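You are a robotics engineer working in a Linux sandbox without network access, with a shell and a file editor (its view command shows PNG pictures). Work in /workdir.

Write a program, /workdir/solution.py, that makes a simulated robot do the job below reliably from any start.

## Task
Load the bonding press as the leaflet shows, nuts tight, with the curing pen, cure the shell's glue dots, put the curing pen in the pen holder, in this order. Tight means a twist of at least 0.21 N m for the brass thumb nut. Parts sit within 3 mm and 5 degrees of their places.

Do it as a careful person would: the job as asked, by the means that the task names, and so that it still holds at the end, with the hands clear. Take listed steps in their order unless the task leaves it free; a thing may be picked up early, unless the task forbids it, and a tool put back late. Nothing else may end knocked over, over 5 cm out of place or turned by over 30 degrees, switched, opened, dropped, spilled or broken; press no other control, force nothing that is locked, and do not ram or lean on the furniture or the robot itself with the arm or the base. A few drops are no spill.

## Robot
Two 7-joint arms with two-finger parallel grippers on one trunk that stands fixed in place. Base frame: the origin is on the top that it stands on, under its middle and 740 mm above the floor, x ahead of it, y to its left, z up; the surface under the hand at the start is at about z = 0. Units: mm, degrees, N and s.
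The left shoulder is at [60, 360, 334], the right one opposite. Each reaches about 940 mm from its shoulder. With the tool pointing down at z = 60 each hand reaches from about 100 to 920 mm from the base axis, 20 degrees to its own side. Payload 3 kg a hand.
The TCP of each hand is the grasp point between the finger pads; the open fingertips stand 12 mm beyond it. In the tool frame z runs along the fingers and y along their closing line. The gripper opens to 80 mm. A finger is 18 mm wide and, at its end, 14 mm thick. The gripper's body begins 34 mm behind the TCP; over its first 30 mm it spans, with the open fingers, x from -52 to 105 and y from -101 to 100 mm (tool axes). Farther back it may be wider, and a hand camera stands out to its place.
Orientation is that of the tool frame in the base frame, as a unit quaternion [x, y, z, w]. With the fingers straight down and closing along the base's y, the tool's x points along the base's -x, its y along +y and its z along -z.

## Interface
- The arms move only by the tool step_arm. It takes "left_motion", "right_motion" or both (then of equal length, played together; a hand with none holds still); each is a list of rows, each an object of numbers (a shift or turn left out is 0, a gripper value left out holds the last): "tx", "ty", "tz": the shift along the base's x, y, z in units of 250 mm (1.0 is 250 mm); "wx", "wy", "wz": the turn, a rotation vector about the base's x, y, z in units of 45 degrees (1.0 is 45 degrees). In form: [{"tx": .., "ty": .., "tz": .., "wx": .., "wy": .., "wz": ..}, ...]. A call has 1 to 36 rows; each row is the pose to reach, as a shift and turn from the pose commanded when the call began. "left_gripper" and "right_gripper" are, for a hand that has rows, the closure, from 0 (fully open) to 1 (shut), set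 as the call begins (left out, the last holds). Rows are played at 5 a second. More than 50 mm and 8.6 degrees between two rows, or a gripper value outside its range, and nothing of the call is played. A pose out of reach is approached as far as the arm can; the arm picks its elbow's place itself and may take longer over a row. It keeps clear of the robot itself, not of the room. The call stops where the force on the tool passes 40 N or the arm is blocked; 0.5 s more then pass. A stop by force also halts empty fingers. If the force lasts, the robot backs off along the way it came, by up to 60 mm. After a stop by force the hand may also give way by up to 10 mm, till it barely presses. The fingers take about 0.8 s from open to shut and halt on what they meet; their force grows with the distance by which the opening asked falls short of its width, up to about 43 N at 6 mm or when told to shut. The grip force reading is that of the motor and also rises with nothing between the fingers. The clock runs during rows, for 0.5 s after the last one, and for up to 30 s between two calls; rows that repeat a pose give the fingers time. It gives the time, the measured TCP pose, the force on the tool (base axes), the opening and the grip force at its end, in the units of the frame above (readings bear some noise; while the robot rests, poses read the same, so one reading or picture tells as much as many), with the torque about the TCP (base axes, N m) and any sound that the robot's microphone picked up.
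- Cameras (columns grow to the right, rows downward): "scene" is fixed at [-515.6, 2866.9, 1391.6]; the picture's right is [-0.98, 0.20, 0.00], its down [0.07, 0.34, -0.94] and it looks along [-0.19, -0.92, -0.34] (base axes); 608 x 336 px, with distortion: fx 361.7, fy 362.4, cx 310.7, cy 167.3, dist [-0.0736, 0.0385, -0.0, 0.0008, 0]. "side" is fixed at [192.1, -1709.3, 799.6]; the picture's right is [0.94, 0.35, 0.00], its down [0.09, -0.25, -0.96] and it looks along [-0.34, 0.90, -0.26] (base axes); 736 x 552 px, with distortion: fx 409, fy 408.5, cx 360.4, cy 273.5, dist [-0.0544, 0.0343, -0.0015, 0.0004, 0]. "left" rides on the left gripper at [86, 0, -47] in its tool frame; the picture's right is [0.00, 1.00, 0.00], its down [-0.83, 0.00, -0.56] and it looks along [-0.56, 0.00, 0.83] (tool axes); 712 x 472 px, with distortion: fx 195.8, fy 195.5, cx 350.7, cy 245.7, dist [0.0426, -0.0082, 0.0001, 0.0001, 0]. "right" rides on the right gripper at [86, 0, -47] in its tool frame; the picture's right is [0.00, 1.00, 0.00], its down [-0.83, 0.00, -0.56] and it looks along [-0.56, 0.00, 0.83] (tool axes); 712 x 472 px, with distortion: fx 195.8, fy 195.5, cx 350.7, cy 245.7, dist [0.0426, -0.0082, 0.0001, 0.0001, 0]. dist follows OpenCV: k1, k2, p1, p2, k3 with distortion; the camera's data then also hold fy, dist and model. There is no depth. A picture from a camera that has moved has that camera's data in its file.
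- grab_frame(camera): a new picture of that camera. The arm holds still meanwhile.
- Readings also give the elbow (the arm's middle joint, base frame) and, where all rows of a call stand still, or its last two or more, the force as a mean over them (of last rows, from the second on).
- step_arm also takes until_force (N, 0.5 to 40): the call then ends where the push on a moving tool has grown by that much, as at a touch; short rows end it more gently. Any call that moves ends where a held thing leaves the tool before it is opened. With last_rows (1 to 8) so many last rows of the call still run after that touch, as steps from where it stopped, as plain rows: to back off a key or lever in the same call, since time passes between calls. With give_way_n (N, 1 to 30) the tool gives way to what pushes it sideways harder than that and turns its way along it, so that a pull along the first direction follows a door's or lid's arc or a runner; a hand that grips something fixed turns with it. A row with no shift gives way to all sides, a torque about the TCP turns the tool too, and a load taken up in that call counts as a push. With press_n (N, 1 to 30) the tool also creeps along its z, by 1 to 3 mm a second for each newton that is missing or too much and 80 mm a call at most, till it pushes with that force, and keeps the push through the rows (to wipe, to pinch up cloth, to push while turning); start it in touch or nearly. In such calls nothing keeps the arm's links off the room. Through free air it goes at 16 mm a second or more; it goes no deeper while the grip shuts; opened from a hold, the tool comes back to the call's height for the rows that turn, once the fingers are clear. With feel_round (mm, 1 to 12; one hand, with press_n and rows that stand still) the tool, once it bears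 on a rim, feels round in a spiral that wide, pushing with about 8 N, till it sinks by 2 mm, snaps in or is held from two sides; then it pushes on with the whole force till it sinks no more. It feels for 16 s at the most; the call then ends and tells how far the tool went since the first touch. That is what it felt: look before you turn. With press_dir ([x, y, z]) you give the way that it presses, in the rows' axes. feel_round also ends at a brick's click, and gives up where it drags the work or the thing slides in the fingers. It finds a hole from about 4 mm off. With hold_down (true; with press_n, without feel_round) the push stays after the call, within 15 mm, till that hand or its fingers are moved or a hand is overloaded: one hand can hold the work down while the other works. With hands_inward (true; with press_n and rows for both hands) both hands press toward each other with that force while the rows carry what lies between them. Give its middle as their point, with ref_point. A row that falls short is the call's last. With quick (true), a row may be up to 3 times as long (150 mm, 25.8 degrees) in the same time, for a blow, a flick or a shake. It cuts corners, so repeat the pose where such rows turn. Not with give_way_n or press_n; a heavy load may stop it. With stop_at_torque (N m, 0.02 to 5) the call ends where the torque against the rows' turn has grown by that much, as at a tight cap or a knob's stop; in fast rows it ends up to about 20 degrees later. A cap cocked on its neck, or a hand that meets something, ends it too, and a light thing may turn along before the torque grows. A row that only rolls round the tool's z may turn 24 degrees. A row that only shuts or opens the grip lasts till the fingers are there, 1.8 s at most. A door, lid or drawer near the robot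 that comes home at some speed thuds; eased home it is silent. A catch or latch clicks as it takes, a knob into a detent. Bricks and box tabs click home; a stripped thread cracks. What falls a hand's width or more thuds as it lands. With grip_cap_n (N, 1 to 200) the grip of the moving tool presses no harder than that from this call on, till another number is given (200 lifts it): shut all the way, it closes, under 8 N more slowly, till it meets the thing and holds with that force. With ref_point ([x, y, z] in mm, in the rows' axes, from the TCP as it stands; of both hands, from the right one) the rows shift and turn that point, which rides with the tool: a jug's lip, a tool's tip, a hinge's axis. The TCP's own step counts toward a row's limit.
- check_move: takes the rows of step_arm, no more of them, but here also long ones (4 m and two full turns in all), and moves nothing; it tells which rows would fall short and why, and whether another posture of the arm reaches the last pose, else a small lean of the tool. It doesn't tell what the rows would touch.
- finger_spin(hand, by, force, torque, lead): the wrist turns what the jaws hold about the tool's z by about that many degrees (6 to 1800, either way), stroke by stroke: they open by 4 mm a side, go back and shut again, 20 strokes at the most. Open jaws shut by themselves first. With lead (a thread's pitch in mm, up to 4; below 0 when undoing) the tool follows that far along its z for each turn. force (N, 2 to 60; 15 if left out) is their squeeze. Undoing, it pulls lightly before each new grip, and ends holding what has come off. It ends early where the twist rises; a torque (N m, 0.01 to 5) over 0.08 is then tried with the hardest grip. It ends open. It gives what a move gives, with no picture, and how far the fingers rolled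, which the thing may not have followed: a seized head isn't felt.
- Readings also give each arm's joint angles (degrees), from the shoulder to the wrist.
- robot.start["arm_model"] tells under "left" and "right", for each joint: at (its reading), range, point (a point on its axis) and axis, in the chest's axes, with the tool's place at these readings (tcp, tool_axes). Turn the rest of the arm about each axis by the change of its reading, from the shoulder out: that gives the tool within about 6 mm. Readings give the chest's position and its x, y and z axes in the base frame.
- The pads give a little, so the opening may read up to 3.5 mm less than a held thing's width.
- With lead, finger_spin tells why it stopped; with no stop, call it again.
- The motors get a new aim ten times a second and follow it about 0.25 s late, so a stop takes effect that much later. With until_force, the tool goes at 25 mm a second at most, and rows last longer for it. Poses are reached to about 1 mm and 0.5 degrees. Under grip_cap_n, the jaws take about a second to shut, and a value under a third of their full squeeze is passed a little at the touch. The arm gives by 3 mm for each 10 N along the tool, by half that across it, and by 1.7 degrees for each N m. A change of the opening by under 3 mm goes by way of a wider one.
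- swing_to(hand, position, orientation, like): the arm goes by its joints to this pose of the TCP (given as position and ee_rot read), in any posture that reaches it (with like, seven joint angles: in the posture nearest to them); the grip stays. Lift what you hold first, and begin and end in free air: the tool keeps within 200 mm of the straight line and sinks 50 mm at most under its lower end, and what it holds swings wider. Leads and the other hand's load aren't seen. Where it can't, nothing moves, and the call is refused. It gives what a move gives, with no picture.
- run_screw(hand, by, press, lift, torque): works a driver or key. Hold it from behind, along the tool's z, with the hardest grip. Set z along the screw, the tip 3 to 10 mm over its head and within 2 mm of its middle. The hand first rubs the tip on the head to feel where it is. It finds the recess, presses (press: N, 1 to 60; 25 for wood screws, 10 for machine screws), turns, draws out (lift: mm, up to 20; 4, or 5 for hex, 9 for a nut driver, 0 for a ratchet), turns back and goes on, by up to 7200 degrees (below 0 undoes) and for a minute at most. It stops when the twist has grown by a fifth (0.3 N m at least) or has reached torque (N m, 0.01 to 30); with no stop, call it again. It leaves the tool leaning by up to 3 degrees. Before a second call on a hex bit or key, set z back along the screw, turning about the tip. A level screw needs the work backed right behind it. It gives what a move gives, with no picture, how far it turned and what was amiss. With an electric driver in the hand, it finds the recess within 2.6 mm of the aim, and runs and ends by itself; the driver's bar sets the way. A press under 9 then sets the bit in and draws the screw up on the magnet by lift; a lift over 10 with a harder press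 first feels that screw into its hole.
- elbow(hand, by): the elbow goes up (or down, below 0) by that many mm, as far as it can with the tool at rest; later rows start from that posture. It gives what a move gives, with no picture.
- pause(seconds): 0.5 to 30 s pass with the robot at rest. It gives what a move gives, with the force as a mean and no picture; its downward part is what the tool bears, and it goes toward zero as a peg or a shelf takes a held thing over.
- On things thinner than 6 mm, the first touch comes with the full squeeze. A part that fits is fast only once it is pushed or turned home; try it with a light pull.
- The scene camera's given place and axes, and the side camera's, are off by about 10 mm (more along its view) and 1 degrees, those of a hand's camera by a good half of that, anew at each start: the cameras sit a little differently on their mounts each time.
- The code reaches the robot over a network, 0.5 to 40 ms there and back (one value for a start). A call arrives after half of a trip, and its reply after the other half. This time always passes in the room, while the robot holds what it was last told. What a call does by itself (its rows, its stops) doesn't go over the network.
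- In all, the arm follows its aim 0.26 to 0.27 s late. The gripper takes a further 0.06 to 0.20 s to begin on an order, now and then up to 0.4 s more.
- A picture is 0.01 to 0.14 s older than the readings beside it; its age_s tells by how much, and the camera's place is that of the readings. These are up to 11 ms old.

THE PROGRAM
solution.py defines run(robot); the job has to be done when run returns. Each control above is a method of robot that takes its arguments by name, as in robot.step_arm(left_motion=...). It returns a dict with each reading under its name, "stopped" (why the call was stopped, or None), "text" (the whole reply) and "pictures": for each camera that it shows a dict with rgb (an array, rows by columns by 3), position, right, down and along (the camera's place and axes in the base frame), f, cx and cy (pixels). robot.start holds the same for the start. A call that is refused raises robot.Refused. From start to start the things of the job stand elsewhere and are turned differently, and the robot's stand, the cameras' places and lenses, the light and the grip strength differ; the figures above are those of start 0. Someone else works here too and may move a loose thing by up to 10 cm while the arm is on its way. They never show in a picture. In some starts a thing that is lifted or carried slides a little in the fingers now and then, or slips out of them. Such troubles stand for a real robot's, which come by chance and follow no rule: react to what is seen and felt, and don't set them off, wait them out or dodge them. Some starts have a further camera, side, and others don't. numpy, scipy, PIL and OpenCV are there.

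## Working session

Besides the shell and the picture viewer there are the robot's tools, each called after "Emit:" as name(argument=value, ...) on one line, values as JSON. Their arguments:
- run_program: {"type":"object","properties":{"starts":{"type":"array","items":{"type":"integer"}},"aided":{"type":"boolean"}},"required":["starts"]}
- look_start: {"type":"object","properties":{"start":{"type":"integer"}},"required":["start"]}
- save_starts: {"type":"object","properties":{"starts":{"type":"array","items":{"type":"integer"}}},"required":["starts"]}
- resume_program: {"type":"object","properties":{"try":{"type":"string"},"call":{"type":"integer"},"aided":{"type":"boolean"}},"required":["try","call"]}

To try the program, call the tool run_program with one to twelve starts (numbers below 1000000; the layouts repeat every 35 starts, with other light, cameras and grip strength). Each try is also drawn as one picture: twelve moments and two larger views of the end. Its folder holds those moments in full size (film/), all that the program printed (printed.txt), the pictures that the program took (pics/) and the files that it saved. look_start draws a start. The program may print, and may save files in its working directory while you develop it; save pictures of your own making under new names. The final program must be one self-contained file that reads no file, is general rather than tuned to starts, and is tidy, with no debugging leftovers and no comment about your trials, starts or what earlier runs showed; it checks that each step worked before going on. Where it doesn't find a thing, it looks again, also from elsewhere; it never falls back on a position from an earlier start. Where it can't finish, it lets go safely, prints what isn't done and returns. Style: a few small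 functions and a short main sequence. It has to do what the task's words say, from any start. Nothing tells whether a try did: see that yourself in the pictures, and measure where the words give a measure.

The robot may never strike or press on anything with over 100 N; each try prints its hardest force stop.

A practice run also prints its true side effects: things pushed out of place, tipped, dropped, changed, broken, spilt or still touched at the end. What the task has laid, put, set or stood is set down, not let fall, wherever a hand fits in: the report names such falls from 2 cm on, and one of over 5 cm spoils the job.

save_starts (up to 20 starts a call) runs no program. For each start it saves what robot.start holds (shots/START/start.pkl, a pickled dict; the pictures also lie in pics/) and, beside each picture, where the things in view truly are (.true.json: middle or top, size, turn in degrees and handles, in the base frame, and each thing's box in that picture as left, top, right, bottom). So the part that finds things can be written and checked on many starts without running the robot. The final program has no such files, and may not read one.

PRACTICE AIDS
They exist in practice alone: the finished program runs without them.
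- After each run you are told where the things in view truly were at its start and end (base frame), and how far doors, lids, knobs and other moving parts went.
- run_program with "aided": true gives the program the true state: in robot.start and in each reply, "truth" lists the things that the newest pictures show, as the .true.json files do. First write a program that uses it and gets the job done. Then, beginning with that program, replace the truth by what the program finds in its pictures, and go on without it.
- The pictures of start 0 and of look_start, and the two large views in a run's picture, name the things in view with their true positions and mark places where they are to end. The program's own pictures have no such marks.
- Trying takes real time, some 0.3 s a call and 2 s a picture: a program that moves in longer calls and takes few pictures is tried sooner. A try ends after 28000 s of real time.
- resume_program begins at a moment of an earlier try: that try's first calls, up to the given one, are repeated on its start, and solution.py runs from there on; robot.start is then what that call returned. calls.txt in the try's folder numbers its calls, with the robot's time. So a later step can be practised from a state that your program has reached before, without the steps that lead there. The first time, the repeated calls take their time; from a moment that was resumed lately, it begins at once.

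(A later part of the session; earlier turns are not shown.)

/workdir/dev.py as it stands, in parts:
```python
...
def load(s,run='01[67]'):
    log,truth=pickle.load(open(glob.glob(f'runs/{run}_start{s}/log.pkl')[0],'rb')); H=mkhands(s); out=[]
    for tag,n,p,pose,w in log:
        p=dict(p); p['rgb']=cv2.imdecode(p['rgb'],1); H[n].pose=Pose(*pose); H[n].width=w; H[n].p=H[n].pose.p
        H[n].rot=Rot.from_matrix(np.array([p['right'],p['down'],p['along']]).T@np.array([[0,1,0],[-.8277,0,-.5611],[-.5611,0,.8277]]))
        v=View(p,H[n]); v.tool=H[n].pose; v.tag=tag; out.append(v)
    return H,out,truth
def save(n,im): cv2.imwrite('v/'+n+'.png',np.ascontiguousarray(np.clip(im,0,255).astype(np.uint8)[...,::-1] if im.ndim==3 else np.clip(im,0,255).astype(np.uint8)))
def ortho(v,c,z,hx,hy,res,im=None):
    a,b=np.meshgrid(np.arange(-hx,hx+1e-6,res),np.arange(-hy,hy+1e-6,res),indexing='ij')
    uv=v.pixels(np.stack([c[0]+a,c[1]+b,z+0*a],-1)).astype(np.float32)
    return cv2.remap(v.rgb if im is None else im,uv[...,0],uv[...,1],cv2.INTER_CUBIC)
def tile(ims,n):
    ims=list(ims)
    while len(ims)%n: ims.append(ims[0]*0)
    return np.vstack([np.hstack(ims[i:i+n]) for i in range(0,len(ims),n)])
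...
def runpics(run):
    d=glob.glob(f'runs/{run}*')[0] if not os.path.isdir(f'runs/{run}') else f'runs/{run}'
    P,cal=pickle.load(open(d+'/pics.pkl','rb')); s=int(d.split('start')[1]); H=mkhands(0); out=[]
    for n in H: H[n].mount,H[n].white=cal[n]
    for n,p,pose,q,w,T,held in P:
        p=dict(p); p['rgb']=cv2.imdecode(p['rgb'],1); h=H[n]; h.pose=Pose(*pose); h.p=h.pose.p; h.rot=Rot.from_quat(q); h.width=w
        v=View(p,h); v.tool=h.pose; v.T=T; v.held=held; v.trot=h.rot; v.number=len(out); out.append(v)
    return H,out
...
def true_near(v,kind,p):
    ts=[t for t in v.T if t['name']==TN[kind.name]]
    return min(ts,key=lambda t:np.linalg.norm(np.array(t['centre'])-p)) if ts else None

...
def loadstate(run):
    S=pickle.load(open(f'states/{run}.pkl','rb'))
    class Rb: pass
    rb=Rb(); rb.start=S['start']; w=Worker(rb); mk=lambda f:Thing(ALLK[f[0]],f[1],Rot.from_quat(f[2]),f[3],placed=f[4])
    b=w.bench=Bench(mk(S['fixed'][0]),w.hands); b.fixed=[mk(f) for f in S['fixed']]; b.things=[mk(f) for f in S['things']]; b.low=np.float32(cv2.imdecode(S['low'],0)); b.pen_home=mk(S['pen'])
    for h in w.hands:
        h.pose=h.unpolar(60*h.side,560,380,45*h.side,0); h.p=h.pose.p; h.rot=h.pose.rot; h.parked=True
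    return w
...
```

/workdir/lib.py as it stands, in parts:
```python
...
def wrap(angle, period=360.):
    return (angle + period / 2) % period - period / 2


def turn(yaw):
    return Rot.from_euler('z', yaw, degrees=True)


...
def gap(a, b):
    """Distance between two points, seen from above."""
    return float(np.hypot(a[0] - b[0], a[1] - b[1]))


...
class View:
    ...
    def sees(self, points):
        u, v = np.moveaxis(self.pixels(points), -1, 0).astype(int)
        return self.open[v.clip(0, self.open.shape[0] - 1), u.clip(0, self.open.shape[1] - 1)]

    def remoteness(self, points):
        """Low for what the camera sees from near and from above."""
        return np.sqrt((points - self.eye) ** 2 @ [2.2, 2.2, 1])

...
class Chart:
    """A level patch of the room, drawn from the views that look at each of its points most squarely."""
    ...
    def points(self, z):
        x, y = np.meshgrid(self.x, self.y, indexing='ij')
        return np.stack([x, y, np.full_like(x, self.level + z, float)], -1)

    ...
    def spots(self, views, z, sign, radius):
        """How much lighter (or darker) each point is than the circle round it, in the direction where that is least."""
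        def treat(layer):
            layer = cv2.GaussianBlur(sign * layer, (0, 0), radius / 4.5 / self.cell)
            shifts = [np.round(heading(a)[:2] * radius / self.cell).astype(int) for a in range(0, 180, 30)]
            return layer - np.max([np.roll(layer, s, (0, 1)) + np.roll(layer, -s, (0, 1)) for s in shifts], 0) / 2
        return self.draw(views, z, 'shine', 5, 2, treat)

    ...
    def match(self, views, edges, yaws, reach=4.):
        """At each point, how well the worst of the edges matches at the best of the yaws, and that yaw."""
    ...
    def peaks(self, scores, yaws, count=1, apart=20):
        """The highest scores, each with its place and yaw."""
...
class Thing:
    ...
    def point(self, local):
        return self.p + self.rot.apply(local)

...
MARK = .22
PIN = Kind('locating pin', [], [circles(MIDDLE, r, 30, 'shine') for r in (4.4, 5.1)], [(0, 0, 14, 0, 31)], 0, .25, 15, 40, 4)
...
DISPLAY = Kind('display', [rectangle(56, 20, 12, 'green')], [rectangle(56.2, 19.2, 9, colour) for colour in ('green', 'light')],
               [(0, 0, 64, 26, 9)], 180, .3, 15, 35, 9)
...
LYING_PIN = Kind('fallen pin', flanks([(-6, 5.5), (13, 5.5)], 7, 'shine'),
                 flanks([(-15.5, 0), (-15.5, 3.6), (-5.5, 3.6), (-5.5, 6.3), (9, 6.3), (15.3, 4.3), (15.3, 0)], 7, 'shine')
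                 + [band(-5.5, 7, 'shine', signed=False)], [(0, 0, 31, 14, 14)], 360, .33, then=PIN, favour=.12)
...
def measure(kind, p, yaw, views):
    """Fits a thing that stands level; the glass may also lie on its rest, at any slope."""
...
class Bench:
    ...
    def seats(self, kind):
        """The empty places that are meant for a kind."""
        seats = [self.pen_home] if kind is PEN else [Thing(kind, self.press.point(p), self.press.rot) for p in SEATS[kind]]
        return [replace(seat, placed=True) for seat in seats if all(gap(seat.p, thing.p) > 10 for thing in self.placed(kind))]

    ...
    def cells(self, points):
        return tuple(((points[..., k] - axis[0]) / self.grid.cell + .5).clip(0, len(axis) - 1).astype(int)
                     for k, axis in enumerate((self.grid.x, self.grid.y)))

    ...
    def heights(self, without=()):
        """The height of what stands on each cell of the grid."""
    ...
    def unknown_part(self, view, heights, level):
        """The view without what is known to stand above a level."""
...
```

```bash
cd /workdir && ./lg 052_start105 "load" 400 | grep -v -- '-> \[\] ' | grep -v "False\|move_aside\| \[\] \[" | sed 's/  */ /g' | cut -c1-330 | grep -v "^ *[0-9]* -> \[<" | sed -n '91,112p';  python -u - <<E
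from dev import *
H,V=runpics('052_start105')
ims=[]
for v in V:
    t=true_near(v,PIN,np.array([420,150,0]))
    if t and t['tilt']>45 and v.sees(np.array(t['centre'],float)) and np.linalg.norm(v.eye-t['centre'])<190 and not v.held:
        print(v.number,end=' '); ims.append(ortho(v,t['centre'],7,25,25,.25))
save('a',tile(ims[:21],7))
E
```

```text
 631 !! load the fallen pin is not where it was
 631 load pin
 631 choose <pin [460.5 190.6 0. ] y145.7 s0.31 m1.74> [<pin [238.6 13.5 54. ]>] [ ]
 641 -> [l w30 (452.2,196.3,15.5 y-34 l-20)->(234.3,6.1,79.5 y-120 l70)] 
 650 -> <pin [460.5 190.6 0. ] y145.7 s0.31 m1.74>TRUE[460.0, 191.0, 7.0] y59.0 t90 z[-3.0, 17.0]
 661 -> width 12.6 force 41.1
 665 STOP l (249.2,11.5,144.9 y-116 l65) F [-0.6, -0.1, 0.1] left hand out of reach, approached as far as the arm can: row 20 (row 20: the arm would meet the robot's body; short by 15.0 mm and 6.0 degrees) [130.6, 39.3, -53.3, 124.8, -11.3, 81.6, -39.6]
 665 !! load the left hand could not get to [234. 6. 120.]
 665 put_back left
 670 -> #83 w12.6 held [-4.1 0. 18.3] centre [459.9 191.2 36.6] TRUE[460.0, 191.0, 7.0] y59.0 t90 z[-3.0, 17.0]
 673 STOP l (451.4,196.7,15.7 y-34 l-20) F [0.2, -0.4, 1.1] 5 : 
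 673 -> True (451.4,196.7,15.7 y-34 l-20) F[0.2, -0.4, 1.1]
 677 find_near pin [460.5 190.6 0. ]
 710 -> KNOWN fallen_pin<pin [459.9 189.6 0. ] y144.3 s0.31 m1.94> TRUE ((460.0, 190.0, 7.0), 55.0, 90, (-3.0, 17.0))
 710 load pin
 710 choose <pin [459.9 189.6 0. ] y144.3 s0.31 m1.94> [<pin [238.6 13.5 54. ]>] [ ]
 721 -> [l w30 (451.8,195.4,15.5 y-36 l-20)->(234.3,6.1,79.5 y-120 l70)] 
 730 -> <pin [459.9 189.6 0. ] y144.3 s0.31 m1.94>TRUE[460.0, 190.0, 7.0] y55.0 t90 z[-3.0, 17.0]
 742 -> width 12.6 force 41.4
 746 STOP l (240.6,8.2,145.1 y-118 l68) F [-0.4, -0.4, 0.6] left hand out of reach, approached as far as the arm can: row 20 (row 20: the arm would meet the robot's body; short by 8.0 mm and 3.0 degrees) [129.6, 38.6, -50.3, 124.1, -14.2, 83.3, -37.6]
 746 !! load the left hand could not get to [234. 6. 120.]
 746 put_back left
51 52 53 54 55 59 60 61 62 63 67 68 69 70 71 72 79 80 81 82 83 87 88 89 90 91 95 96 97 98 99 111 115 116 117 118 119 123 124 125 126 127 
```

View /workdir/v/a.png

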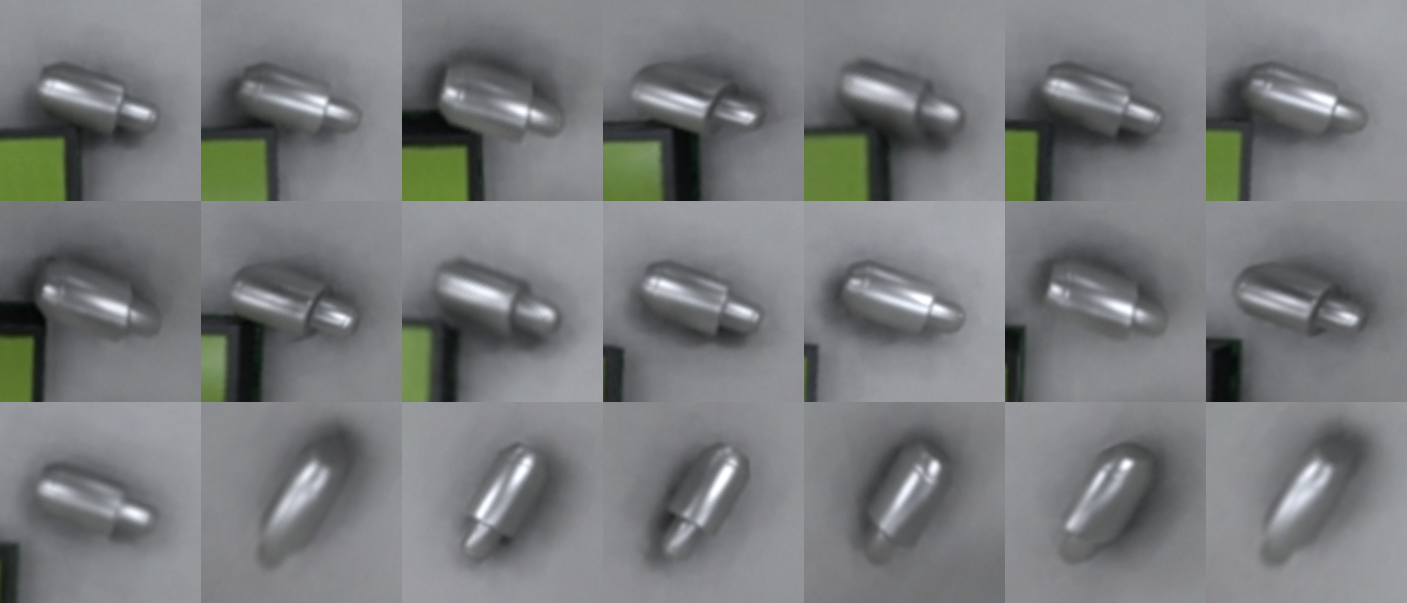

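```bash
cd /workdir && ./lg 052_start105 "375 find_near" 250 | head -12; grep -n "search fallen pin" -A1 runs/052_start105/log.txt | sed -n 1,14p | cut -c1-200; cat t_shot.py | head -40
```

```text
  375 find_near pin [309.4  93.4 129.8]
  386   -> [<pin [391.8 119.9   0. ] s0.63 m0.77>] 
  386   -> [<pin [304.3 -35.4  64. ] s0.21 m0.22>] 
  386   -> [] 
  386   -> [] 
  386   -> [] 
  386   -> [] 
  386   -> [] 
  386   -> [] 
  386   -> [] 
  386   -> [] 
  386   -> [<pin [391.6 115.    0. ] s0.31 m0.77>] 
96:  278  search fallen pin [#32 #33 #34] 2 0.60
97-  278   -> [] 
98:  278  search fallen pin [#32 #33 #34] 2 0.60
99-  278   -> [<pin [300.  148.1  64. ] y6.5 s0.21 m1.31>] 
100:  278  search fallen pin [#32 #33 #34] 2 0.60
101-  278   -> [] 
102:  278  search fallen pin [#32 #33 #34] 2 0.60
103-  278   -> [] 
104:  278  search fallen pin [#32 #33 #34] 2 0.60
105-  278   -> [] 
--
118:  298  search fallen pin [#35 #36 #37 #38] 1 0.90
119-  298   -> [] 
--
from dev import *
def shotstate(run,k):
    S=pickle.load(open(glob.glob(f'runs/{run}*/shots.pkl')[0],'rb'))[k]
    s=int(run.split('start')[1])
    class Rb: pass
    rb=Rb(); rb.start=pickle.load(open(f'shots/{s%35}/start.pkl','rb')); w=Worker(rb)
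    mk=lambda f:Thing(ALLK[f[0]],f[1],Rot.from_quat(f[2]),f[3],placed=f[4])
    b=w.bench=Bench(mk(S[5][0]),w.hands); b.fixed=[mk(f) for f in S[5]]; b.things=[mk(f) for f in S[6]]; b.low=np.float32(cv2.imdecode(S[7],0))
    b.pen_home=[t for t in b.things if t.kind is PEN][0]
    for h in w.hands:
        h.pose=h.unpolar(60*h.side,560,380,45*h.side,0); h.p=h.pose.p; h.rot=h.pose.rot; h.parked=True
    return w,S
```

```bash
cd /workdir && awk '$1>=386 && $1<=407' runs/052_start105/log.txt | grep -B1 -- "-> \[<" | grep -v "^--" | cut -c1-170; cat > t_lp.py <<'E'
from dev import *
def true_lying(t):
    return np.array([*t['centre'][:2],0.]), t['yaw']
def sets():
    """groups of close views of a lying pin"""
    out=[]
    for d in sorted(glob.glob('runs/03[5-9]_*')+glob.glob('runs/0[45]*')):
        if not os.path.exists(d+'/pics.pkl'): continue
        P,cal=pickle.load(open(d+'/pics.pkl','rb'))
        if not any(t['name']=='locating pin' and 80<t['tilt']<100 for p in P for t in p[5]): continue
        H,V=runpics(os.path.basename(d)); grp=[]; last=None
        for v in V:
            ts=[t for t in v.T if t['name']=='locating pin' and 80<t['tilt']<100 and np.linalg.norm(v.eye-t['centre'])<175 and v.sees(np.array(t['centre'],float))]
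            t=min(ts,key=lambda t:np.linalg.norm(v.eye-t['centre'])) if ts and not v.held else None
            if grp and (not t or gap(t['centre'],last['centre'])>1.5 or len(grp)==4):
                if len(grp)==4: out.append((os.path.basename(d),last,grp))
                grp=[]
            if t: grp.append(v); last=t
    return out
if __name__=='__main__':
    S=sets(); print(len(S))
    small=[]
    for n,t,g in S:
        for v in g: v.hand.robot=None; v.hand.reply=None
    pickle.dump(S,open('lp.pkl','wb'))
E
python t_lp.py; ls -la lp.pkl
```

```text
  386  search locating pin [#48 #49 #50] 2 0.60
  386   -> [<pin [391.8 119.9   0. ] s0.63 m0.77>] 
  386  search locating pin [#48 #49 #50] 2 0.60
  386   -> [<pin [304.3 -35.4  64. ] s0.21 m0.22>] 
  386  search upturned pin [#48 #49 #50] 2 0.60
  386   -> [<pin [391.6 115.    0. ] s0.31 m0.77>] 
  407  search locating pin [#51 #52 #53 #54] 1 0.90
  407   -> [<pin [395.8 117.2   0. ] s0.36 m0.66>] 
  407  search fallen pin [#51 #52 #53 #54] 1 0.90
  407   -> [<pin [398.3 112.1   0. ] y-72.0 s0.43 m1.42>] 
  407  search upturned pin [#51 #52 #53 #54] 1 0.90
  407   -> [<pin [397.5 116.9   0. ] s0.37 m0.66>] 
40
-rw-r--r-- 1 agent agent 215521599 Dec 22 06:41 lp.pkl
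```

```bash
cd /workdir && cat > t_lp2.py <<'E'
from dev import *
S=pickle.load(open('lp.pkl','rb'))
def run(kind=LYING_PIN,meas=measure,show=False):
    ims=[];bad=0
    for i,(n,t,g) in enumerate(S):
        c=np.array(t['centre'],float); z=c[2]-7; z=0 if z<20 else z
        ch=Chart((c[0]+3,c[1]-2,z),(30,30),2)
        scores,yaws=ch.match(g,kind.marks,np.arange(0,360,6))
        th=[replace(meas(kind,p,yaw,g),mark=s) for s,p,yaw in ch.peaks(scores,yaws,3) if s>MARK]
        th=sorted(th,key=lambda t:-t.mark*max(t.score,0))
        r=th[0] if th else Thing(kind,c,turn(0))
        e=wrap(r.yaw-t['yaw']-90); ok=gap(r.p,c)<2.5 and abs(e)<8; bad+=not ok
        if show or not ok: print(i,n,c,f'd{gap(r.p,c):.1f} e{e:.0f} s{r.score:.2f} m{r.mark:.2f}')
        im=np.ascontiguousarray(ortho(g[0],c,z+7,24,24,1/3))
        for k,q in enumerate(([-15.5,0,0],[15.5,0,0])):
            u=(r.point(q)-c)[:2]*3+72; cv2.circle(im,(int(u[1]),int(u[0])),2,(255,0,0) if k else (0,255,0),-1)
        cv2.putText(im,str(i),(2,12),0,.45,(255,255,0)); ims.append(im)
    print('bad',bad); save('a',tile(ims,10))
if __name__=='__main__': run(show=True)
E
python t_lp2.py
```

```text
0 040_start47 [283. -86.   7.] d0.8 e-1 s0.48 m2.04
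1 040_start47 [283. -86.   7.] d1.5 e-3 s0.44 m1.98
2 040_start47 [283. -86.   7.] d0.8 e1 s0.56 m1.84
3 040_start48 [395. 354.   7.] d1.1 e0 s0.34 m1.53
4 040_start48 [392. 358.   7.] d0.3 e2 s0.38 m2.24
5 040_start49 [522. 358.   7.] d0.6 e2 s0.34 m1.10
6 040_start49 [519. 358.   7.] d0.8 e-180 s0.37 m1.79
7 045_start71 [275.  16.  71.] d0.3 e-1 s0.63 m3.38
8 046_start83 [413. 127.   7.] d0.5 e179 s0.50 m1.97
9 046_start85 [310.   5.  71.] d0.6 e-1 s0.64 m3.12
10 046_start85 [492. 378.   7.] d0.7 e-3 s0.36 m1.13
11 046_start85 [465. -84.   7.] d0.6 e-180 s0.43 m1.32
12 046_start85 [489. 378.   7.] d0.8 e178 s0.43 m1.34
13 046_start89 [216.  42.   7.] d0.6 e-178 s0.54 m1.28
14 046_start89 [507. 301.   7.] d0.1 e0 s0.50 m1.29
15 052_start102 [217.  38.   7.] d1.4 e2 s0.45 m1.02
16 052_start102 [370. 131.   7.] d0.4 e1 s0.45 m1.39
17 052_start102 [360.   0.   7.] d0.5 e1 s0.42 m1.12
18 052_start102 [576. 178.   7.] d0.5 e179 s0.47 m1.59
19 052_start102 [431. 170.   7.] d0.4 e-179 s0.44 m1.90
20 052_start102 [260. 238.   7.] d0.5 e-2 s0.51 m1.55
21 052_start102 [311. 191.   7.] d0.5 e-1 s0.45 m1.06
22 052_start102 [517. 171.   7.] d0.4 e-3 s0.43 m1.51
23 052_start102 [390. -90.   7.] d0.5 e-1 s0.38 m1.11
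24 052_start102 [403. -75.   7.] d0.7 e-177 s0.35 m1.32
25 052_start102 [390. -82.   7.] d0.4 e179 s0.36 m1.10
26 052_start102 [400. -69.   7.] d0.8 e-3 s0.32 m1.08
27 052_start102 [385. -75.   7.] d0.4 e-2 s0.36 m1.34
28 052_start102 [382. -81.   7.] d0.1 e-1 s0.35 m1.19
29 052_start102 [383. -81.   7.] d0.9 e-1 s0.43 m1.30
30 052_start102 [383. -82.   7.] d0.6 e-1 s0.41 m1.31
31 052_start105 [394. 122.   7.] d1.3 e-1 s0.39 m1.85
32 052_start105 [400. 130.   7.] d1.3 e-2 s0.40 m1.47
33 052_start105 [394. 138.   7.] d37.1 e109 s0.39 m1.92
34 052_start105 [460. 191.   7.] d0.6 e-3 s0.31 m1.74
35 052_start105 [460. 190.   7.] d0.5 e-0 s0.31 m2.03
36 052_start105 [460. 190.   7.] d1.1 e-2 s0.36 m1.90
37 052_start105 [251.  45.  71.] d0.1 e0 s0.66 m3.23
38 052_start105 [460. 190.   7.] d0.5 e-4 s0.31 m1.92
39 052_start105 [461. 189.   7.] d0.4 e-3 s0.33 m1.94
bad 10
```

View /workdir/v/a.png

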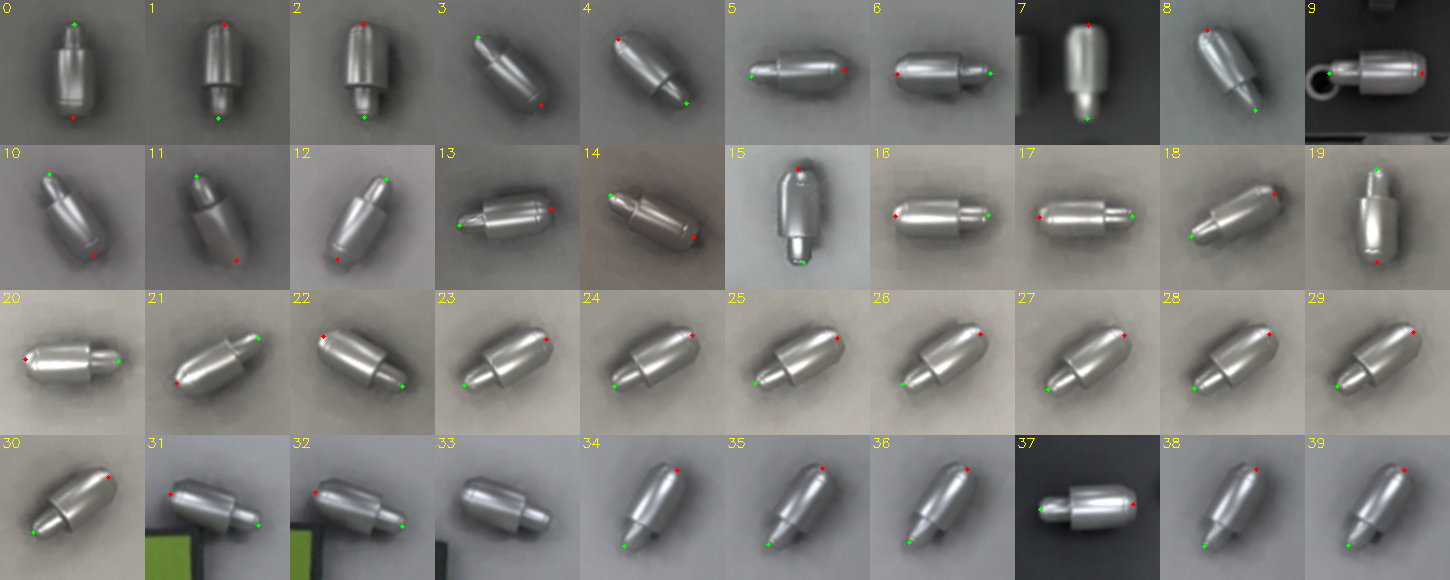

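```bash
cd /workdir && python -u - <<E
from dev import *
S=pickle.load(open('lp.pkl','rb'))
w=loadstate(0); b=w.bench
b.things=[t for t in b.things if t.kind is not PIN]+b.seats(PIN)[:3]
print([t.p for t in b.things if t.kind is DISPLAY])
hs=b.heights()
for i in (31,32,33):
    n,t,g=S[i]; c=np.array(t['centre'],float); ch=Chart((c[0]-2,c[1]-2,0),(40,40),2)
    pv=[b.unknown_part(v,hs,0) for v in g]
    kind=LYING_PIN
    scores,yaws=ch.match(pv,kind.marks,np.arange(0,360,6))
    free=hs[b.cells(ch.points(0))]<1
    for s,p,yaw in ch.peaks(np.where(free,scores,-9),yaws,3,10):
        r1,r2=measure(kind,p,yaw,pv),measure(kind,p,yaw,g)
        print(i,c,f'{s:.2f}',p,yaw,'|',r1.p,round(r1.yaw),f'{r1.score:.2f}','|',r2.p,round(r2.yaw),f'{r2.score:.2f}')
    if i==31: save('a',tile([ortho(v,c,7,40,40,.25) for v in pv],4))
E
```

```text
[array([413.42,  85.59,   0.  ])]
31 [394. 122.   7.] 1.35 [396. 120.   0.] 300.0 | [399.75 114.42   0.  ] -65 0.41 | [388.75 122.21   0.  ] 112 0.25
31 [394. 122.   7.] 0.64 [394. 130.   0.] 288.0 | [391.2  133.51   0.  ] 113 0.28 | [391.2  132.51   0.  ] 116 0.29
31 [394. 122.   7.] 0.58 [426. 122.   0.] 234.0 | [421.   113.88   0.  ] 63 0.18 | [417.25 106.38   0.  ] -178 0.39
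32 [400. 130.   7.] 2.49 [438.  90.   0.] 270.0 | [436.38  93.75   0.  ] -81 0.18 | [436.75  90.62   0.  ] 74 0.18
32 [400. 130.   7.] 2.39 [438. 100.   0.] 270.0 | [436.38  93.75   0.  ] -81 0.18 | [436.75  90.62   0.  ] 74 0.18
32 [400. 130.   7.] 2.29 [438. 110.   0.] 270.0 | [437.25 106.     0.  ] 75 0.16 | [437.    99.75   0.  ] 74 0.16
33 [394. 138.   7.] 1.25 [392. 132.   0.] 66.0 | [394.41 137.57   0.  ] -110 0.40 | [394.41 137.57   0.  ] -110 0.40
33 [394. 138.   7.] 1.16 [396. 142.   0.] 240.0 | [394.38 137.54   0.  ] -110 0.40 | [394.38 137.54   0.  ] -110 0.40
33 [394. 138.   7.] 0.53 [426. 118.   0.] 204.0 | [430.57 120.03   0.  ] -156 0.00 | [421.18 105.72   0.  ] 176 0.38
```

View /workdir/v/a.png

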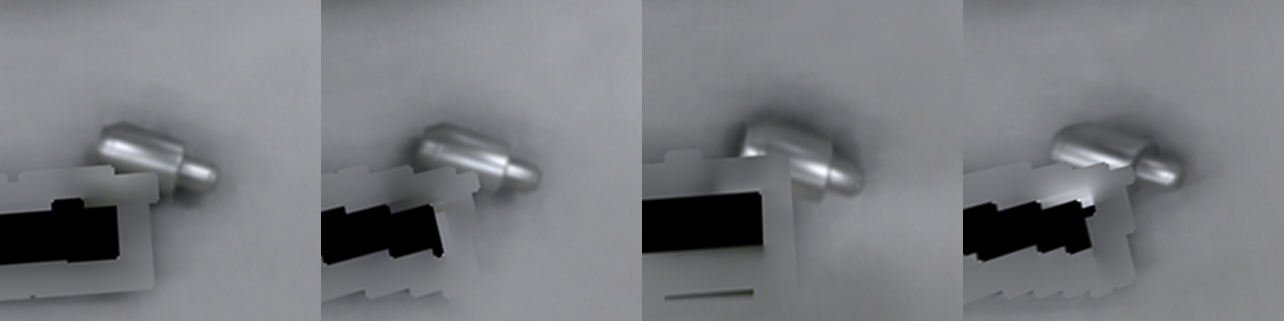

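```bash
cd /workdir && python -u - <<E
from dev import *
for run,lay,c in (('052_start102',32,(217,38,7)),('046_start89',19,(216,42,7))):
    H,V=runpics(run); c=np.array(c,float)
    w=loadstate(lay); b=w.bench; b.things=[t for t in b.things if gap(t.p,c)>20]; hs=b.heights()
    groups=[V[:14]]+([V[42:56],V[65:79],V[87:101]] if lay==32 else [])
    ims=[]
    for g in groups:
        vs=sorted([v for v in g if v.sees(c)],key=lambda v:v.remoteness(c))
        ims+=[ortho(v,c,7,30,30,.4) for v in (vs+vs)[:5]]
        pv=[b.unknown_part(v,hs,0) for v in g]
        free=hs[b.cells(b.top.points(0))]<1
        sc,yw=b.top.match(pv,LYING_PIN.marks,np.arange(0,360,6))
        print(run,len(vs),'marks',[(round(s,2),tuple(p[:2].round()),round(measure(LYING_PIN,p,y,pv).score,2)) for s,p,y in b.top.peaks(np.where(free,sc,-9),yw,6)])
        for r in (15,22):
            ft=b.top.spots(pv,3.,-1,r)
            print('   foot',r,[(round(s,2),tuple(p[:2].round())) for s,p,y in b.top.peaks(np.where(free,ft,-9),yw,6)])
    if lay==32: save('a',tile(ims,10))
E
```

```text
052_start102 10 marks [(1.86, (np.float64(693.0), np.float64(152.0)), 0.0), (1.83, (np.float64(693.0), np.float64(208.0)), 0.0), (1.82, (np.float64(693.0), np.float64(236.0)), 0.0), (1.76, (np.float64(693.0), np.float64(118.0)), 0.0), (1.75, (np.float64(693.0), np.float64(174.0)), 0.0), (1.75, (np.float64(693.0), np.float64(74.0)), 0.0)]
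   foot 15 [(0.96, (np.float64(551.0), np.float64(88.0))), (0.94, (np.float64(203.0), np.float64(-174.0))), (0.9, (np.float64(213.0), np.float64(44.0))), (0.68, (np.float64(207.0), np.float64(-202.0))), (0.64, (np.float64(209.0), np.float64(-316.0))), (0.6, (np.float64(297.0), np.float64(-438.0)))]
   foot 22 [(1.11, (np.float64(215.0), np.float64(44.0))), (0.77, (np.float64(207.0), np.float64(-180.0))), (0.59, (np.float64(423.0), np.float64(-324.0))), (0.47, (np.float64(421.0), np.float64(-256.0))), (0.47, (np.float64(415.0), np.float64(-356.0))), (0.47, (np.float64(385.0), np.float64(-480.0)))]
052_start102 8 marks [(1.89, (np.float64(693.0), np.float64(286.0)), 0.0), (1.88, (np.float64(693.0), np.float64(182.0)), 0.0), (1.84, (np.float64(693.0), np.float64(162.0)), 0.0), (1.8, (np.float64(693.0), np.float64(238.0)), 0.0), (1.77, (np.float64(693.0), np.float64(-32.0)), 0.0), (1.75, (np.float64(693.0), np.float64(66.0)), 0.0)]
   foot 15 [(1.43, (np.float64(207.0), np.float64(-182.0))), (1.04, (np.float64(213.0), np.float64(46.0))), (0.71, (np.float64(209.0), np.float64(-268.0))), (0.7, (np.float64(209.0), np.float64(-224.0))), (0.66, (np.float64(209.0), np.float64(-292.0))), (0.58, (np.float64(387.0), np.float64(-482.0)))]
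   foot 22 [(1.2, (np.float64(215.0), np.float64(46.0))), (0.94, (np.float64(207.0), np.float64(-182.0))), (0.57, (np.float64(207.0), np.float64(-148.0))), (0.54, (np.float64(209.0), np.float64(-240.0))), (0.54, (np.float64(387.0), np.float64(-482.0))), (0.5, (np.float64(407.0), np.float64(-462.0)))]
052_start102 8 marks [(2.07, (np.float64(693.0), np.float64(142.0)), 0.0), (2.01, (np.float64(693.0), np.float64(120.0)), 0.0), (1.98, (np.float64(693.0), np.float64(34.0)), 0.0), (1.97, (np.float64(693.0), np.float64(262.0)), 0.0), (1.93, (np.float64(693.0), np.float64(232.0)), 0.0), (1.93, (np.float64(693.0), np.float64(362.0)), 0.0)]
   foot 15 [(0.98, (np.float64(211.0), np.float64(46.0))), (0.93, (np.float64(209.0), np.float64(-198.0))), (0.77, (np.float64(209.0), np.float64(-240.0))), (0.75, (np.float64(389.0), np.float64(-490.0))), (0.72, (np.float64(207.0), np.float64(-306.0))), (0.72, (np.float64(209.0), np.float64(-264.0)))]
   foot 22 [(1.13, (np.float64(213.0), np.float64(44.0))), (0.86, (np.float64(207.0), np.float64(-188.0))), (0.76, (np.float64(389.0), np.float64(-492.0))), (0.57, (np.float64(207.0), np.float64(-306.0))), (0.51, (np.float64(407.0), np.float64(-460.0))), (0.47, (np.float64(209.0), np.float64(-208.0)))]
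052_start102 10 marks [(1.93, (np.float64(693.0), np.float64(140.0)), 0.0), (1.91, (np.float64(693.0), np.float64(250.0)), 0.0), (1.85, (np.float64(693.0), np.float64(280.0)), 0.0), (1.84, (np.float64(693.0), np.float64(214.0)), 0.0), (1.81, (np.float64(693.0), np.float64(90.0)), 0.0), (1.78, (np.float64(693.0), np.float64(380.0)), 0.0)]
   foot 15 [(0.92, (np.float64(209.0), np.float64(-194.0))), (0.86, (np.float64(215.0), np.float64(44.0))), (0.81, (np.float64(551.0), np.float64(88.0))), (0.71, (np.float64(209.0), np.float64(-246.0))), (0.69, (np.float64(409.0), np.float64(-318.0))), (0.64, (np.float64(209.0), np.float64(-220.0)))]
   foot 22 [(1.1, (np.float64(215.0), np.float64(44.0))), (0.81, (np.float64(53.0), np.float64(40.0))), (0.81, (np.float64(209.0), np.float64(-194.0))), (0.59, (np.float64(409.0), np.float64(-318.0))), (0.58, (np.float64(133.0), np.float64(122.0))), (0.52, (np.float64(407.0), np.float64(-356.0)))]
046_start89 10 marks [(1.52, (np.float64(643.0), np.float64(126.0)), 0.0), (1.3, (np.float64(643.0), np.float64(158.0)), 0.0), (1.18, (np.float64(643.0), np.float64(98.0)), 0.0), (1.17, (np.float64(643.0), np.float64(210.0)), 0.0), (1.16, (np.float64(643.0), np.float64(178.0)), 0.0), (0.96, (np.float64(643.0), np.float64(230.0)), 0.0)]
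   foot 15 [(0.95, (np.float64(199.0), np.float64(12.0))), (0.9, (np.float64(159.0), np.float64(-74.0))), (0.85, (np.float64(227.0), np.float64(8.0))), (0.76, (np.float64(159.0), np.float64(-32.0))), (0.73, (np.float64(159.0), np.float64(-114.0))), (0.71, (np.float64(327.0), np.float64(-74.0)))]
   foot 22 [(0.75, (np.float64(199.0), np.float64(12.0))), (0.72, (np.float64(271.0), np.float64(-304.0))), (0.68, (np.float64(159.0), np.float64(-34.0))), (0.66, (np.float64(159.0), np.float64(-76.0))), (0.63, (np.float64(421.0), np.float64(-334.0))), (0.6, (np.float64(553.0), np.float64(142.0)))]
```

```bash
cd /workdir && wc -l src/* && cat src/p1_core.py
```

```text
  285 src/p1_core.py
  252 src/p2_vision.py
  305 src/p3_things.py
  288 src/p4_plan.py
  459 src/p5_work.py
  162 src/p6_job.py
 1751 total
"""Loads the bonding press, tightens its nuts, cures the glue dots and puts the curing pen back.

Lengths are in mm and angles in degrees, in the base frame unless a name says otherwise.
"""
from collections import Counter, namedtuple
from contextlib import suppress
from copy import copy
from dataclasses import dataclass, replace
from functools import lru_cache
from itertools import islice, product

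import cv2
import numpy as np
from scipy.ndimage import map_coordinates
from scipy.optimize import least_squares
from scipy.spatial.transform import Rotation as Rot

UP = np.array([0., 0., 1.])
CAMERA = np.array([86., 0., -47.])  # a hand camera's place in its tool frame
HIGH = 315.  # a fingertip height that clears everything on the bench
AT_REST = [25, 0, -85, 111, 0, 69, 0]  # joint angles that turn the shoulder's bulge out of the other arm's way

# Where the hands take pictures of the bench: bearing and distance from the arm's base, and lean.
STATIONS = (45, 330, 20), (18, 480, 15), (0, 330, 20), (-14, 480, 15), (-45, 520, 15), (-40, 330, 20), (-80, 300, 20)
OTHER_STATIONS = (60, 300, 25), (30, 400, 10), (5, 500, 5), (-20, 270, 30), (-30, 470, 5), (-60, 400, 15), (-70, 260, 30)


class Trouble(Exception):
    """A step that did not work, and may be tried again."""


class GiveUp(Exception):
    """The job can't be finished."""


# ---------------------------------------------------------------- geometry

def wrap(angle, period=360.):
    return (angle + period / 2) % period - period / 2


def turn(yaw):
    return Rot.from_euler('z', yaw, degrees=True)


def heading(yaw):
    return np.array([np.cos(np.radians(yaw)), np.sin(np.radians(yaw)), 0.])


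def bearing(vector):
    return np.degrees(np.arctan2(vector[1], vector[0]))


def gap(a, b):
    """Distance between two points, seen from above."""
    return float(np.hypot(a[0] - b[0], a[1] - b[1]))


def at_height(p, z):
    return np.array([p[0], p[1], z], float)


class Pose(namedtuple('Pose', 'p yaw lean')):
    """A hand's pose with level jaws. At yaw 0 its camera is on the robot's side; lean raises the camera."""

    @property
    def rot(self):
        return Rot.from_euler('yz', [180 + self.lean, self.yaw], degrees=True)

    def shifted(self, by):
        return self._replace(p=self.p + by)

    def at_height(self, z):
        return self._replace(p=at_height(self.p, z))


# ---------------------------------------------------------------- the hands

class Hand:
    """One arm with its gripper and camera."""

    def __init__(self, robot, name):
        self.robot, self.name = robot, name
        self.side = 1 if name == 'left' else -1
        self.base = at_height(robot.start['arm_model'][name]['point'][0], robot.start['chest position'][2])
        self.mount = np.zeros(6)  # how the camera sits off its given place, in its own axes
        self.white = None  # the bench's colour in this camera
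        self.held = None  # what it carries, in the tool frame
        self.grip = None  # how that was taken, and what for
        self.parked = False
        self.read(robot.start)

    def read(self, reply):
        self.reply = reply
        self.p = np.array(reply[self.name + '_position'], float)
        self.rot = Rot.from_quat(reply[self.name + '_ee_rot'])
        self.width = reply[self.name + '_grip_width']
        self.joints = list(reply[self.name + '_joint angles'])
        self.stopped = reply['stopped']
        yaw = bearing(self.rot.apply([0, 1, 0])) - 90
        finger = self.rot.apply(UP)
        self.pose = Pose(self.p, yaw, np.degrees(np.arctan2(-finger @ heading(yaw), -finger[2])))

    def polar(self, pose):
        """Bearing, distance, height, wrist roll and lean of a pose, about this arm's own base."""
        azimuth = bearing(pose.p - self.base)
        return np.array([azimuth, gap(pose.p, self.base), pose.p[2],
                         wrap(pose.yaw - azimuth + 45 * self.side), pose.lean])

    def unpolar(self, azimuth, radius, z, roll, lean):
        return Pose(at_height(self.base + radius * heading(azimuth), z), azimuth + roll - 45 * self.side, lean)

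    def wrist(self, pose):
        """About where the forearm ends, from the shoulder."""
        finger = pose.rot.apply(UP)
        back = pose.p - 207 * finger - self.base
        outward = at_height(back, 0) - (at_height(back, 0) @ finger) * finger
        return back - 88 * outward / np.linalg.norm(outward)

    def slack(self, pose):
        """How far the arm stays from being folded up, stretched or out of wrist roll; below 0 it can't."""
        span = np.linalg.norm(self.wrist(pose))
        return min(span - 228, 700 - span, gap(pose.p - 207 * pose.rot.apply(UP), self.base) - 200, 2 * (156 - abs(self.polar(pose)[3])))

    def elbow_room(self, pose):
        """How far the wrist stays from crowding the other arm's base, and the forearm from crowding the trunk."""
        forearm = at_height(self.wrist(pose), 0)
        nearest = self.base + forearm * np.clip(-self.base @ forearm / (forearm @ forearm), 0, 1)
        return min(gap(pose.p - 207 * pose.rot.apply(UP), self.base * [1, -1, 1]) - 230,
                   1.5 * (gap(nearest, (np.clip(nearest[0], -96, 0), 0)) - 105))

    def is_cramped(self, pose):
        """Whether the wrist has to stay below the other arm's shoulder."""
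        return self.elbow_room(pose) < -85

    def arc(self, start, end):
        """Poses on a way that is straight far from the arm's base and goes round it near by, so that the arm doesn't fold up."""
        a, b = self.polar(start), self.polar(end)
        length = np.hypot(np.radians(b[0] - a[0]) * max(a[1], b[1]), np.linalg.norm((b - a)[1:3]))
        count = int(max(length / 40, np.hypot(abs(b[0] - a[0] + b[3] - a[3]), b[4] - a[4]) / 7.5)) + 1
        poses = []
        for k in range(1, count):
            step = a + (b - a) * k / count
            half, off = np.radians([min(abs(b[0] - a[0]) / 2, 80), min(abs(step[0] - (a[0] + b[0]) / 2), 80)])
            step[1] = max(step[1] * np.cos(half) / np.cos(off), min(step[1], 400))
            while step[1] < 400 and abs(step[3]) < 150 and self.slack(self.unpolar(*step)) < 0:
                step[1] += 5
            poses.append(self.unpolar(*step))
        return poses + [end]

    def rows(self, poses):
        rows, last = [], np.zeros(3)
        for pose in poses:
            spin = (pose.rot * self.rot.inv()).as_rotvec(degrees=True)
            if np.linalg.norm(spin - last) > 180:  # a turn that goes on past half a circle
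                spin *= 1 - 360 / np.linalg.norm(spin)
            rows.append(dict(zip(('tx', 'ty', 'tz', 'wx', 'wy', 'wz'), map(float, [*(pose.p - self.p) / 250, *spin / 45]))))
            last = spin
        return rows

    def call(self, control, **arguments):
        try:
            self.read(control(**arguments))
        except self.robot.Refused as refusal:
            raise Trouble(f'the robot refused a move: {refusal}') from refusal

    def step(self, rows, opening=None, **options):
        if opening is not None:
            options[self.name + '_gripper'] = float(np.clip(1 - opening / 80, 0, 1))
        self.call(self.robot.step_arm, **{self.name + '_motion': rows}, **options)

    def follow(self, poses, speed=42, rest=0, opening=None, **options):
        """Moves through the poses, by at most `speed` mm a row; False where something stopped it."""
        path, last = [], self.pose
        for pose in poses:
            yaw, lean = wrap(pose.yaw - last.yaw), pose.lean - last.lean
            count = int(max(np.linalg.norm(pose.p - last.p) / speed, np.hypot(yaw, lean) / 7.8)) + 1
            path += [Pose(last.p + (pose.p - last.p) * k, last.yaw + yaw * k, last.lean + lean * k)
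                     for k in np.arange(1, count + 1) / count]
            last = pose
        path += [last] * rest
        while path:
            count = min(len(path), 36)
            while sum(abs(wrap(b.yaw - a.yaw)) for a, b in zip(path, path[1:count])) > 150:
                count -= 1
            self.step(self.rows(path[:count]), opening, **options)
            if self.stopped:
                return False
            path = path[count:]
            if path and np.linalg.norm(path[0].p - self.p) > 48:
                return self.follow(path, speed, 0, opening, **options)
        return True

    def error(self, pose):
        return max(np.linalg.norm(pose.p - self.p), 2 * np.degrees((pose.rot * self.rot.inv()).magnitude()))

    def settle(self, pose, within=.5):
        """Corrects the small error that a move leaves."""
        for _ in range(4):
            if self.error(pose) < within or not self.follow([pose], speed=15, rest=1):
                break
        return self.error(pose) < within + 1.5

    def unwind(self):
        """Rolls the wrist back toward the middle of its range."""
        by = -self.side * (self.joints[6] + 45)
        self.follow([self.pose._replace(yaw=self.pose.yaw + by * k) for k in (.5, 1)])

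    def swing_to(self, pose, joints):
        self.call(self.robot.swing_to, hand=self.name, position=pose.p.tolist(), orientation=pose.rot.as_quat().tolist(), like=joints)

    def set_opening(self, opening):
        """Opens or shuts the fingers. A stop by force halts them, so then it eases off and asks again."""
        for rise in 0, .5, .5, 1, 1:
            self.step([{'tz': rise / 250}] * (2 + int(abs(opening - self.width) / 25)), opening)
            if not self.stopped:
                return True
        return False

    def look(self):
        return View(self.robot.grab_frame(camera=self.name)['pictures'][self.name], self)


class View:
    """A hand camera's picture, with the way between its pixels and the room."""

    def __init__(self, picture, hand):
        self.picture, self.hand, self.pose = picture, hand, hand.pose
        self.rgb = picture['rgb']
        self.given = np.array([picture['right'], picture['down'], picture['along']]).T
        self.lens = hand.p + hand.rot.apply(CAMERA)
        height, width = self.rgb.shape[:2]
        self.open = np.zeros((height, width), bool)  # off the picture's rim and clear of the hand's own fingers
        self.open[3:int(.64 * height), 3:-3] = True
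        self.open[3:int(.9 * height), abs(np.arange(width) - picture['cx']) < .9 * hand.width] = True

    def without(self, mask):
        """The view with a part of it painted over in the colours round that part."""
        view, kept = copy(self), np.float32(~mask)
        paint = cv2.blur(self.rgb * kept[..., None], (25, 25)) / (cv2.blur(kept, (25, 25))[..., None] + 1e-6)
        view.rgb, view.open = np.where(mask[..., None], np.uint8(paint + .5), self.rgb), self.open & ~mask
        return view

    @property
    def eye(self):
        return self.lens + self.given @ self.hand.mount[:3]

    @property
    def axes(self):
        return self.given @ cv2.Rodrigues(np.radians(self.hand.mount[3:]))[0]

    def distort(self, x, y):
        k1, k2, p1, p2 = self.picture.get('dist', [0] * 4)[:4]
        r = x * x + y * y
        gain = 1 + (k1 + k2 * r) * r
        return x * gain + 2 * p1 * x * y + p2 * (r + 2 * x * x), y * gain + 2 * p2 * x * y + p1 * (r + 2 * y * y)

    def pixels(self, points):
        x, y, z = np.tensordot(self.axes, points - self.eye, (0, -1))
        depth = np.maximum(z, np.sqrt(x * x + y * y) / 2.4 + 1e-6)
        x, y = self.distort(x / depth, y / depth)
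        p = self.picture
        return np.stack([p['cx'] + p['f'] * x, p['cy'] + p.get('fy', p['f']) * y], -1)

    def rays(self, pixels):
        p, pixels = self.picture, np.asarray(pixels, float)
        x, y = u, v = (pixels[..., 0] - p['cx']) / p['f'], (pixels[..., 1] - p['cy']) / p.get('fy', p['f'])
        for _ in range(8):
            a, b = self.distort(x, y)
            x, y = x + u - a, y + v - b
        return np.stack([x, y, np.ones_like(x)], -1) @ self.axes.T

    def sees(self, points):
        u, v = np.moveaxis(self.pixels(points), -1, 0).astype(int)
        return self.open[v.clip(0, self.open.shape[0] - 1), u.clip(0, self.open.shape[1] - 1)]

    def remoteness(self, points):
        """Low for what the camera sees from near and from above."""
        return np.sqrt((points - self.eye) ** 2 @ [2.2, 2.2, 1])

    def sample(self, image, points):
        pixels = self.pixels(points).astype(np.float32)
        if pixels.ndim == 3:
            return cv2.remap(image, pixels, None, cv2.INTER_LINEAR, borderMode=cv2.BORDER_REPLICATE)
        return map_coordinates(image, pixels.T[::-1], order=1, mode='nearest')
```

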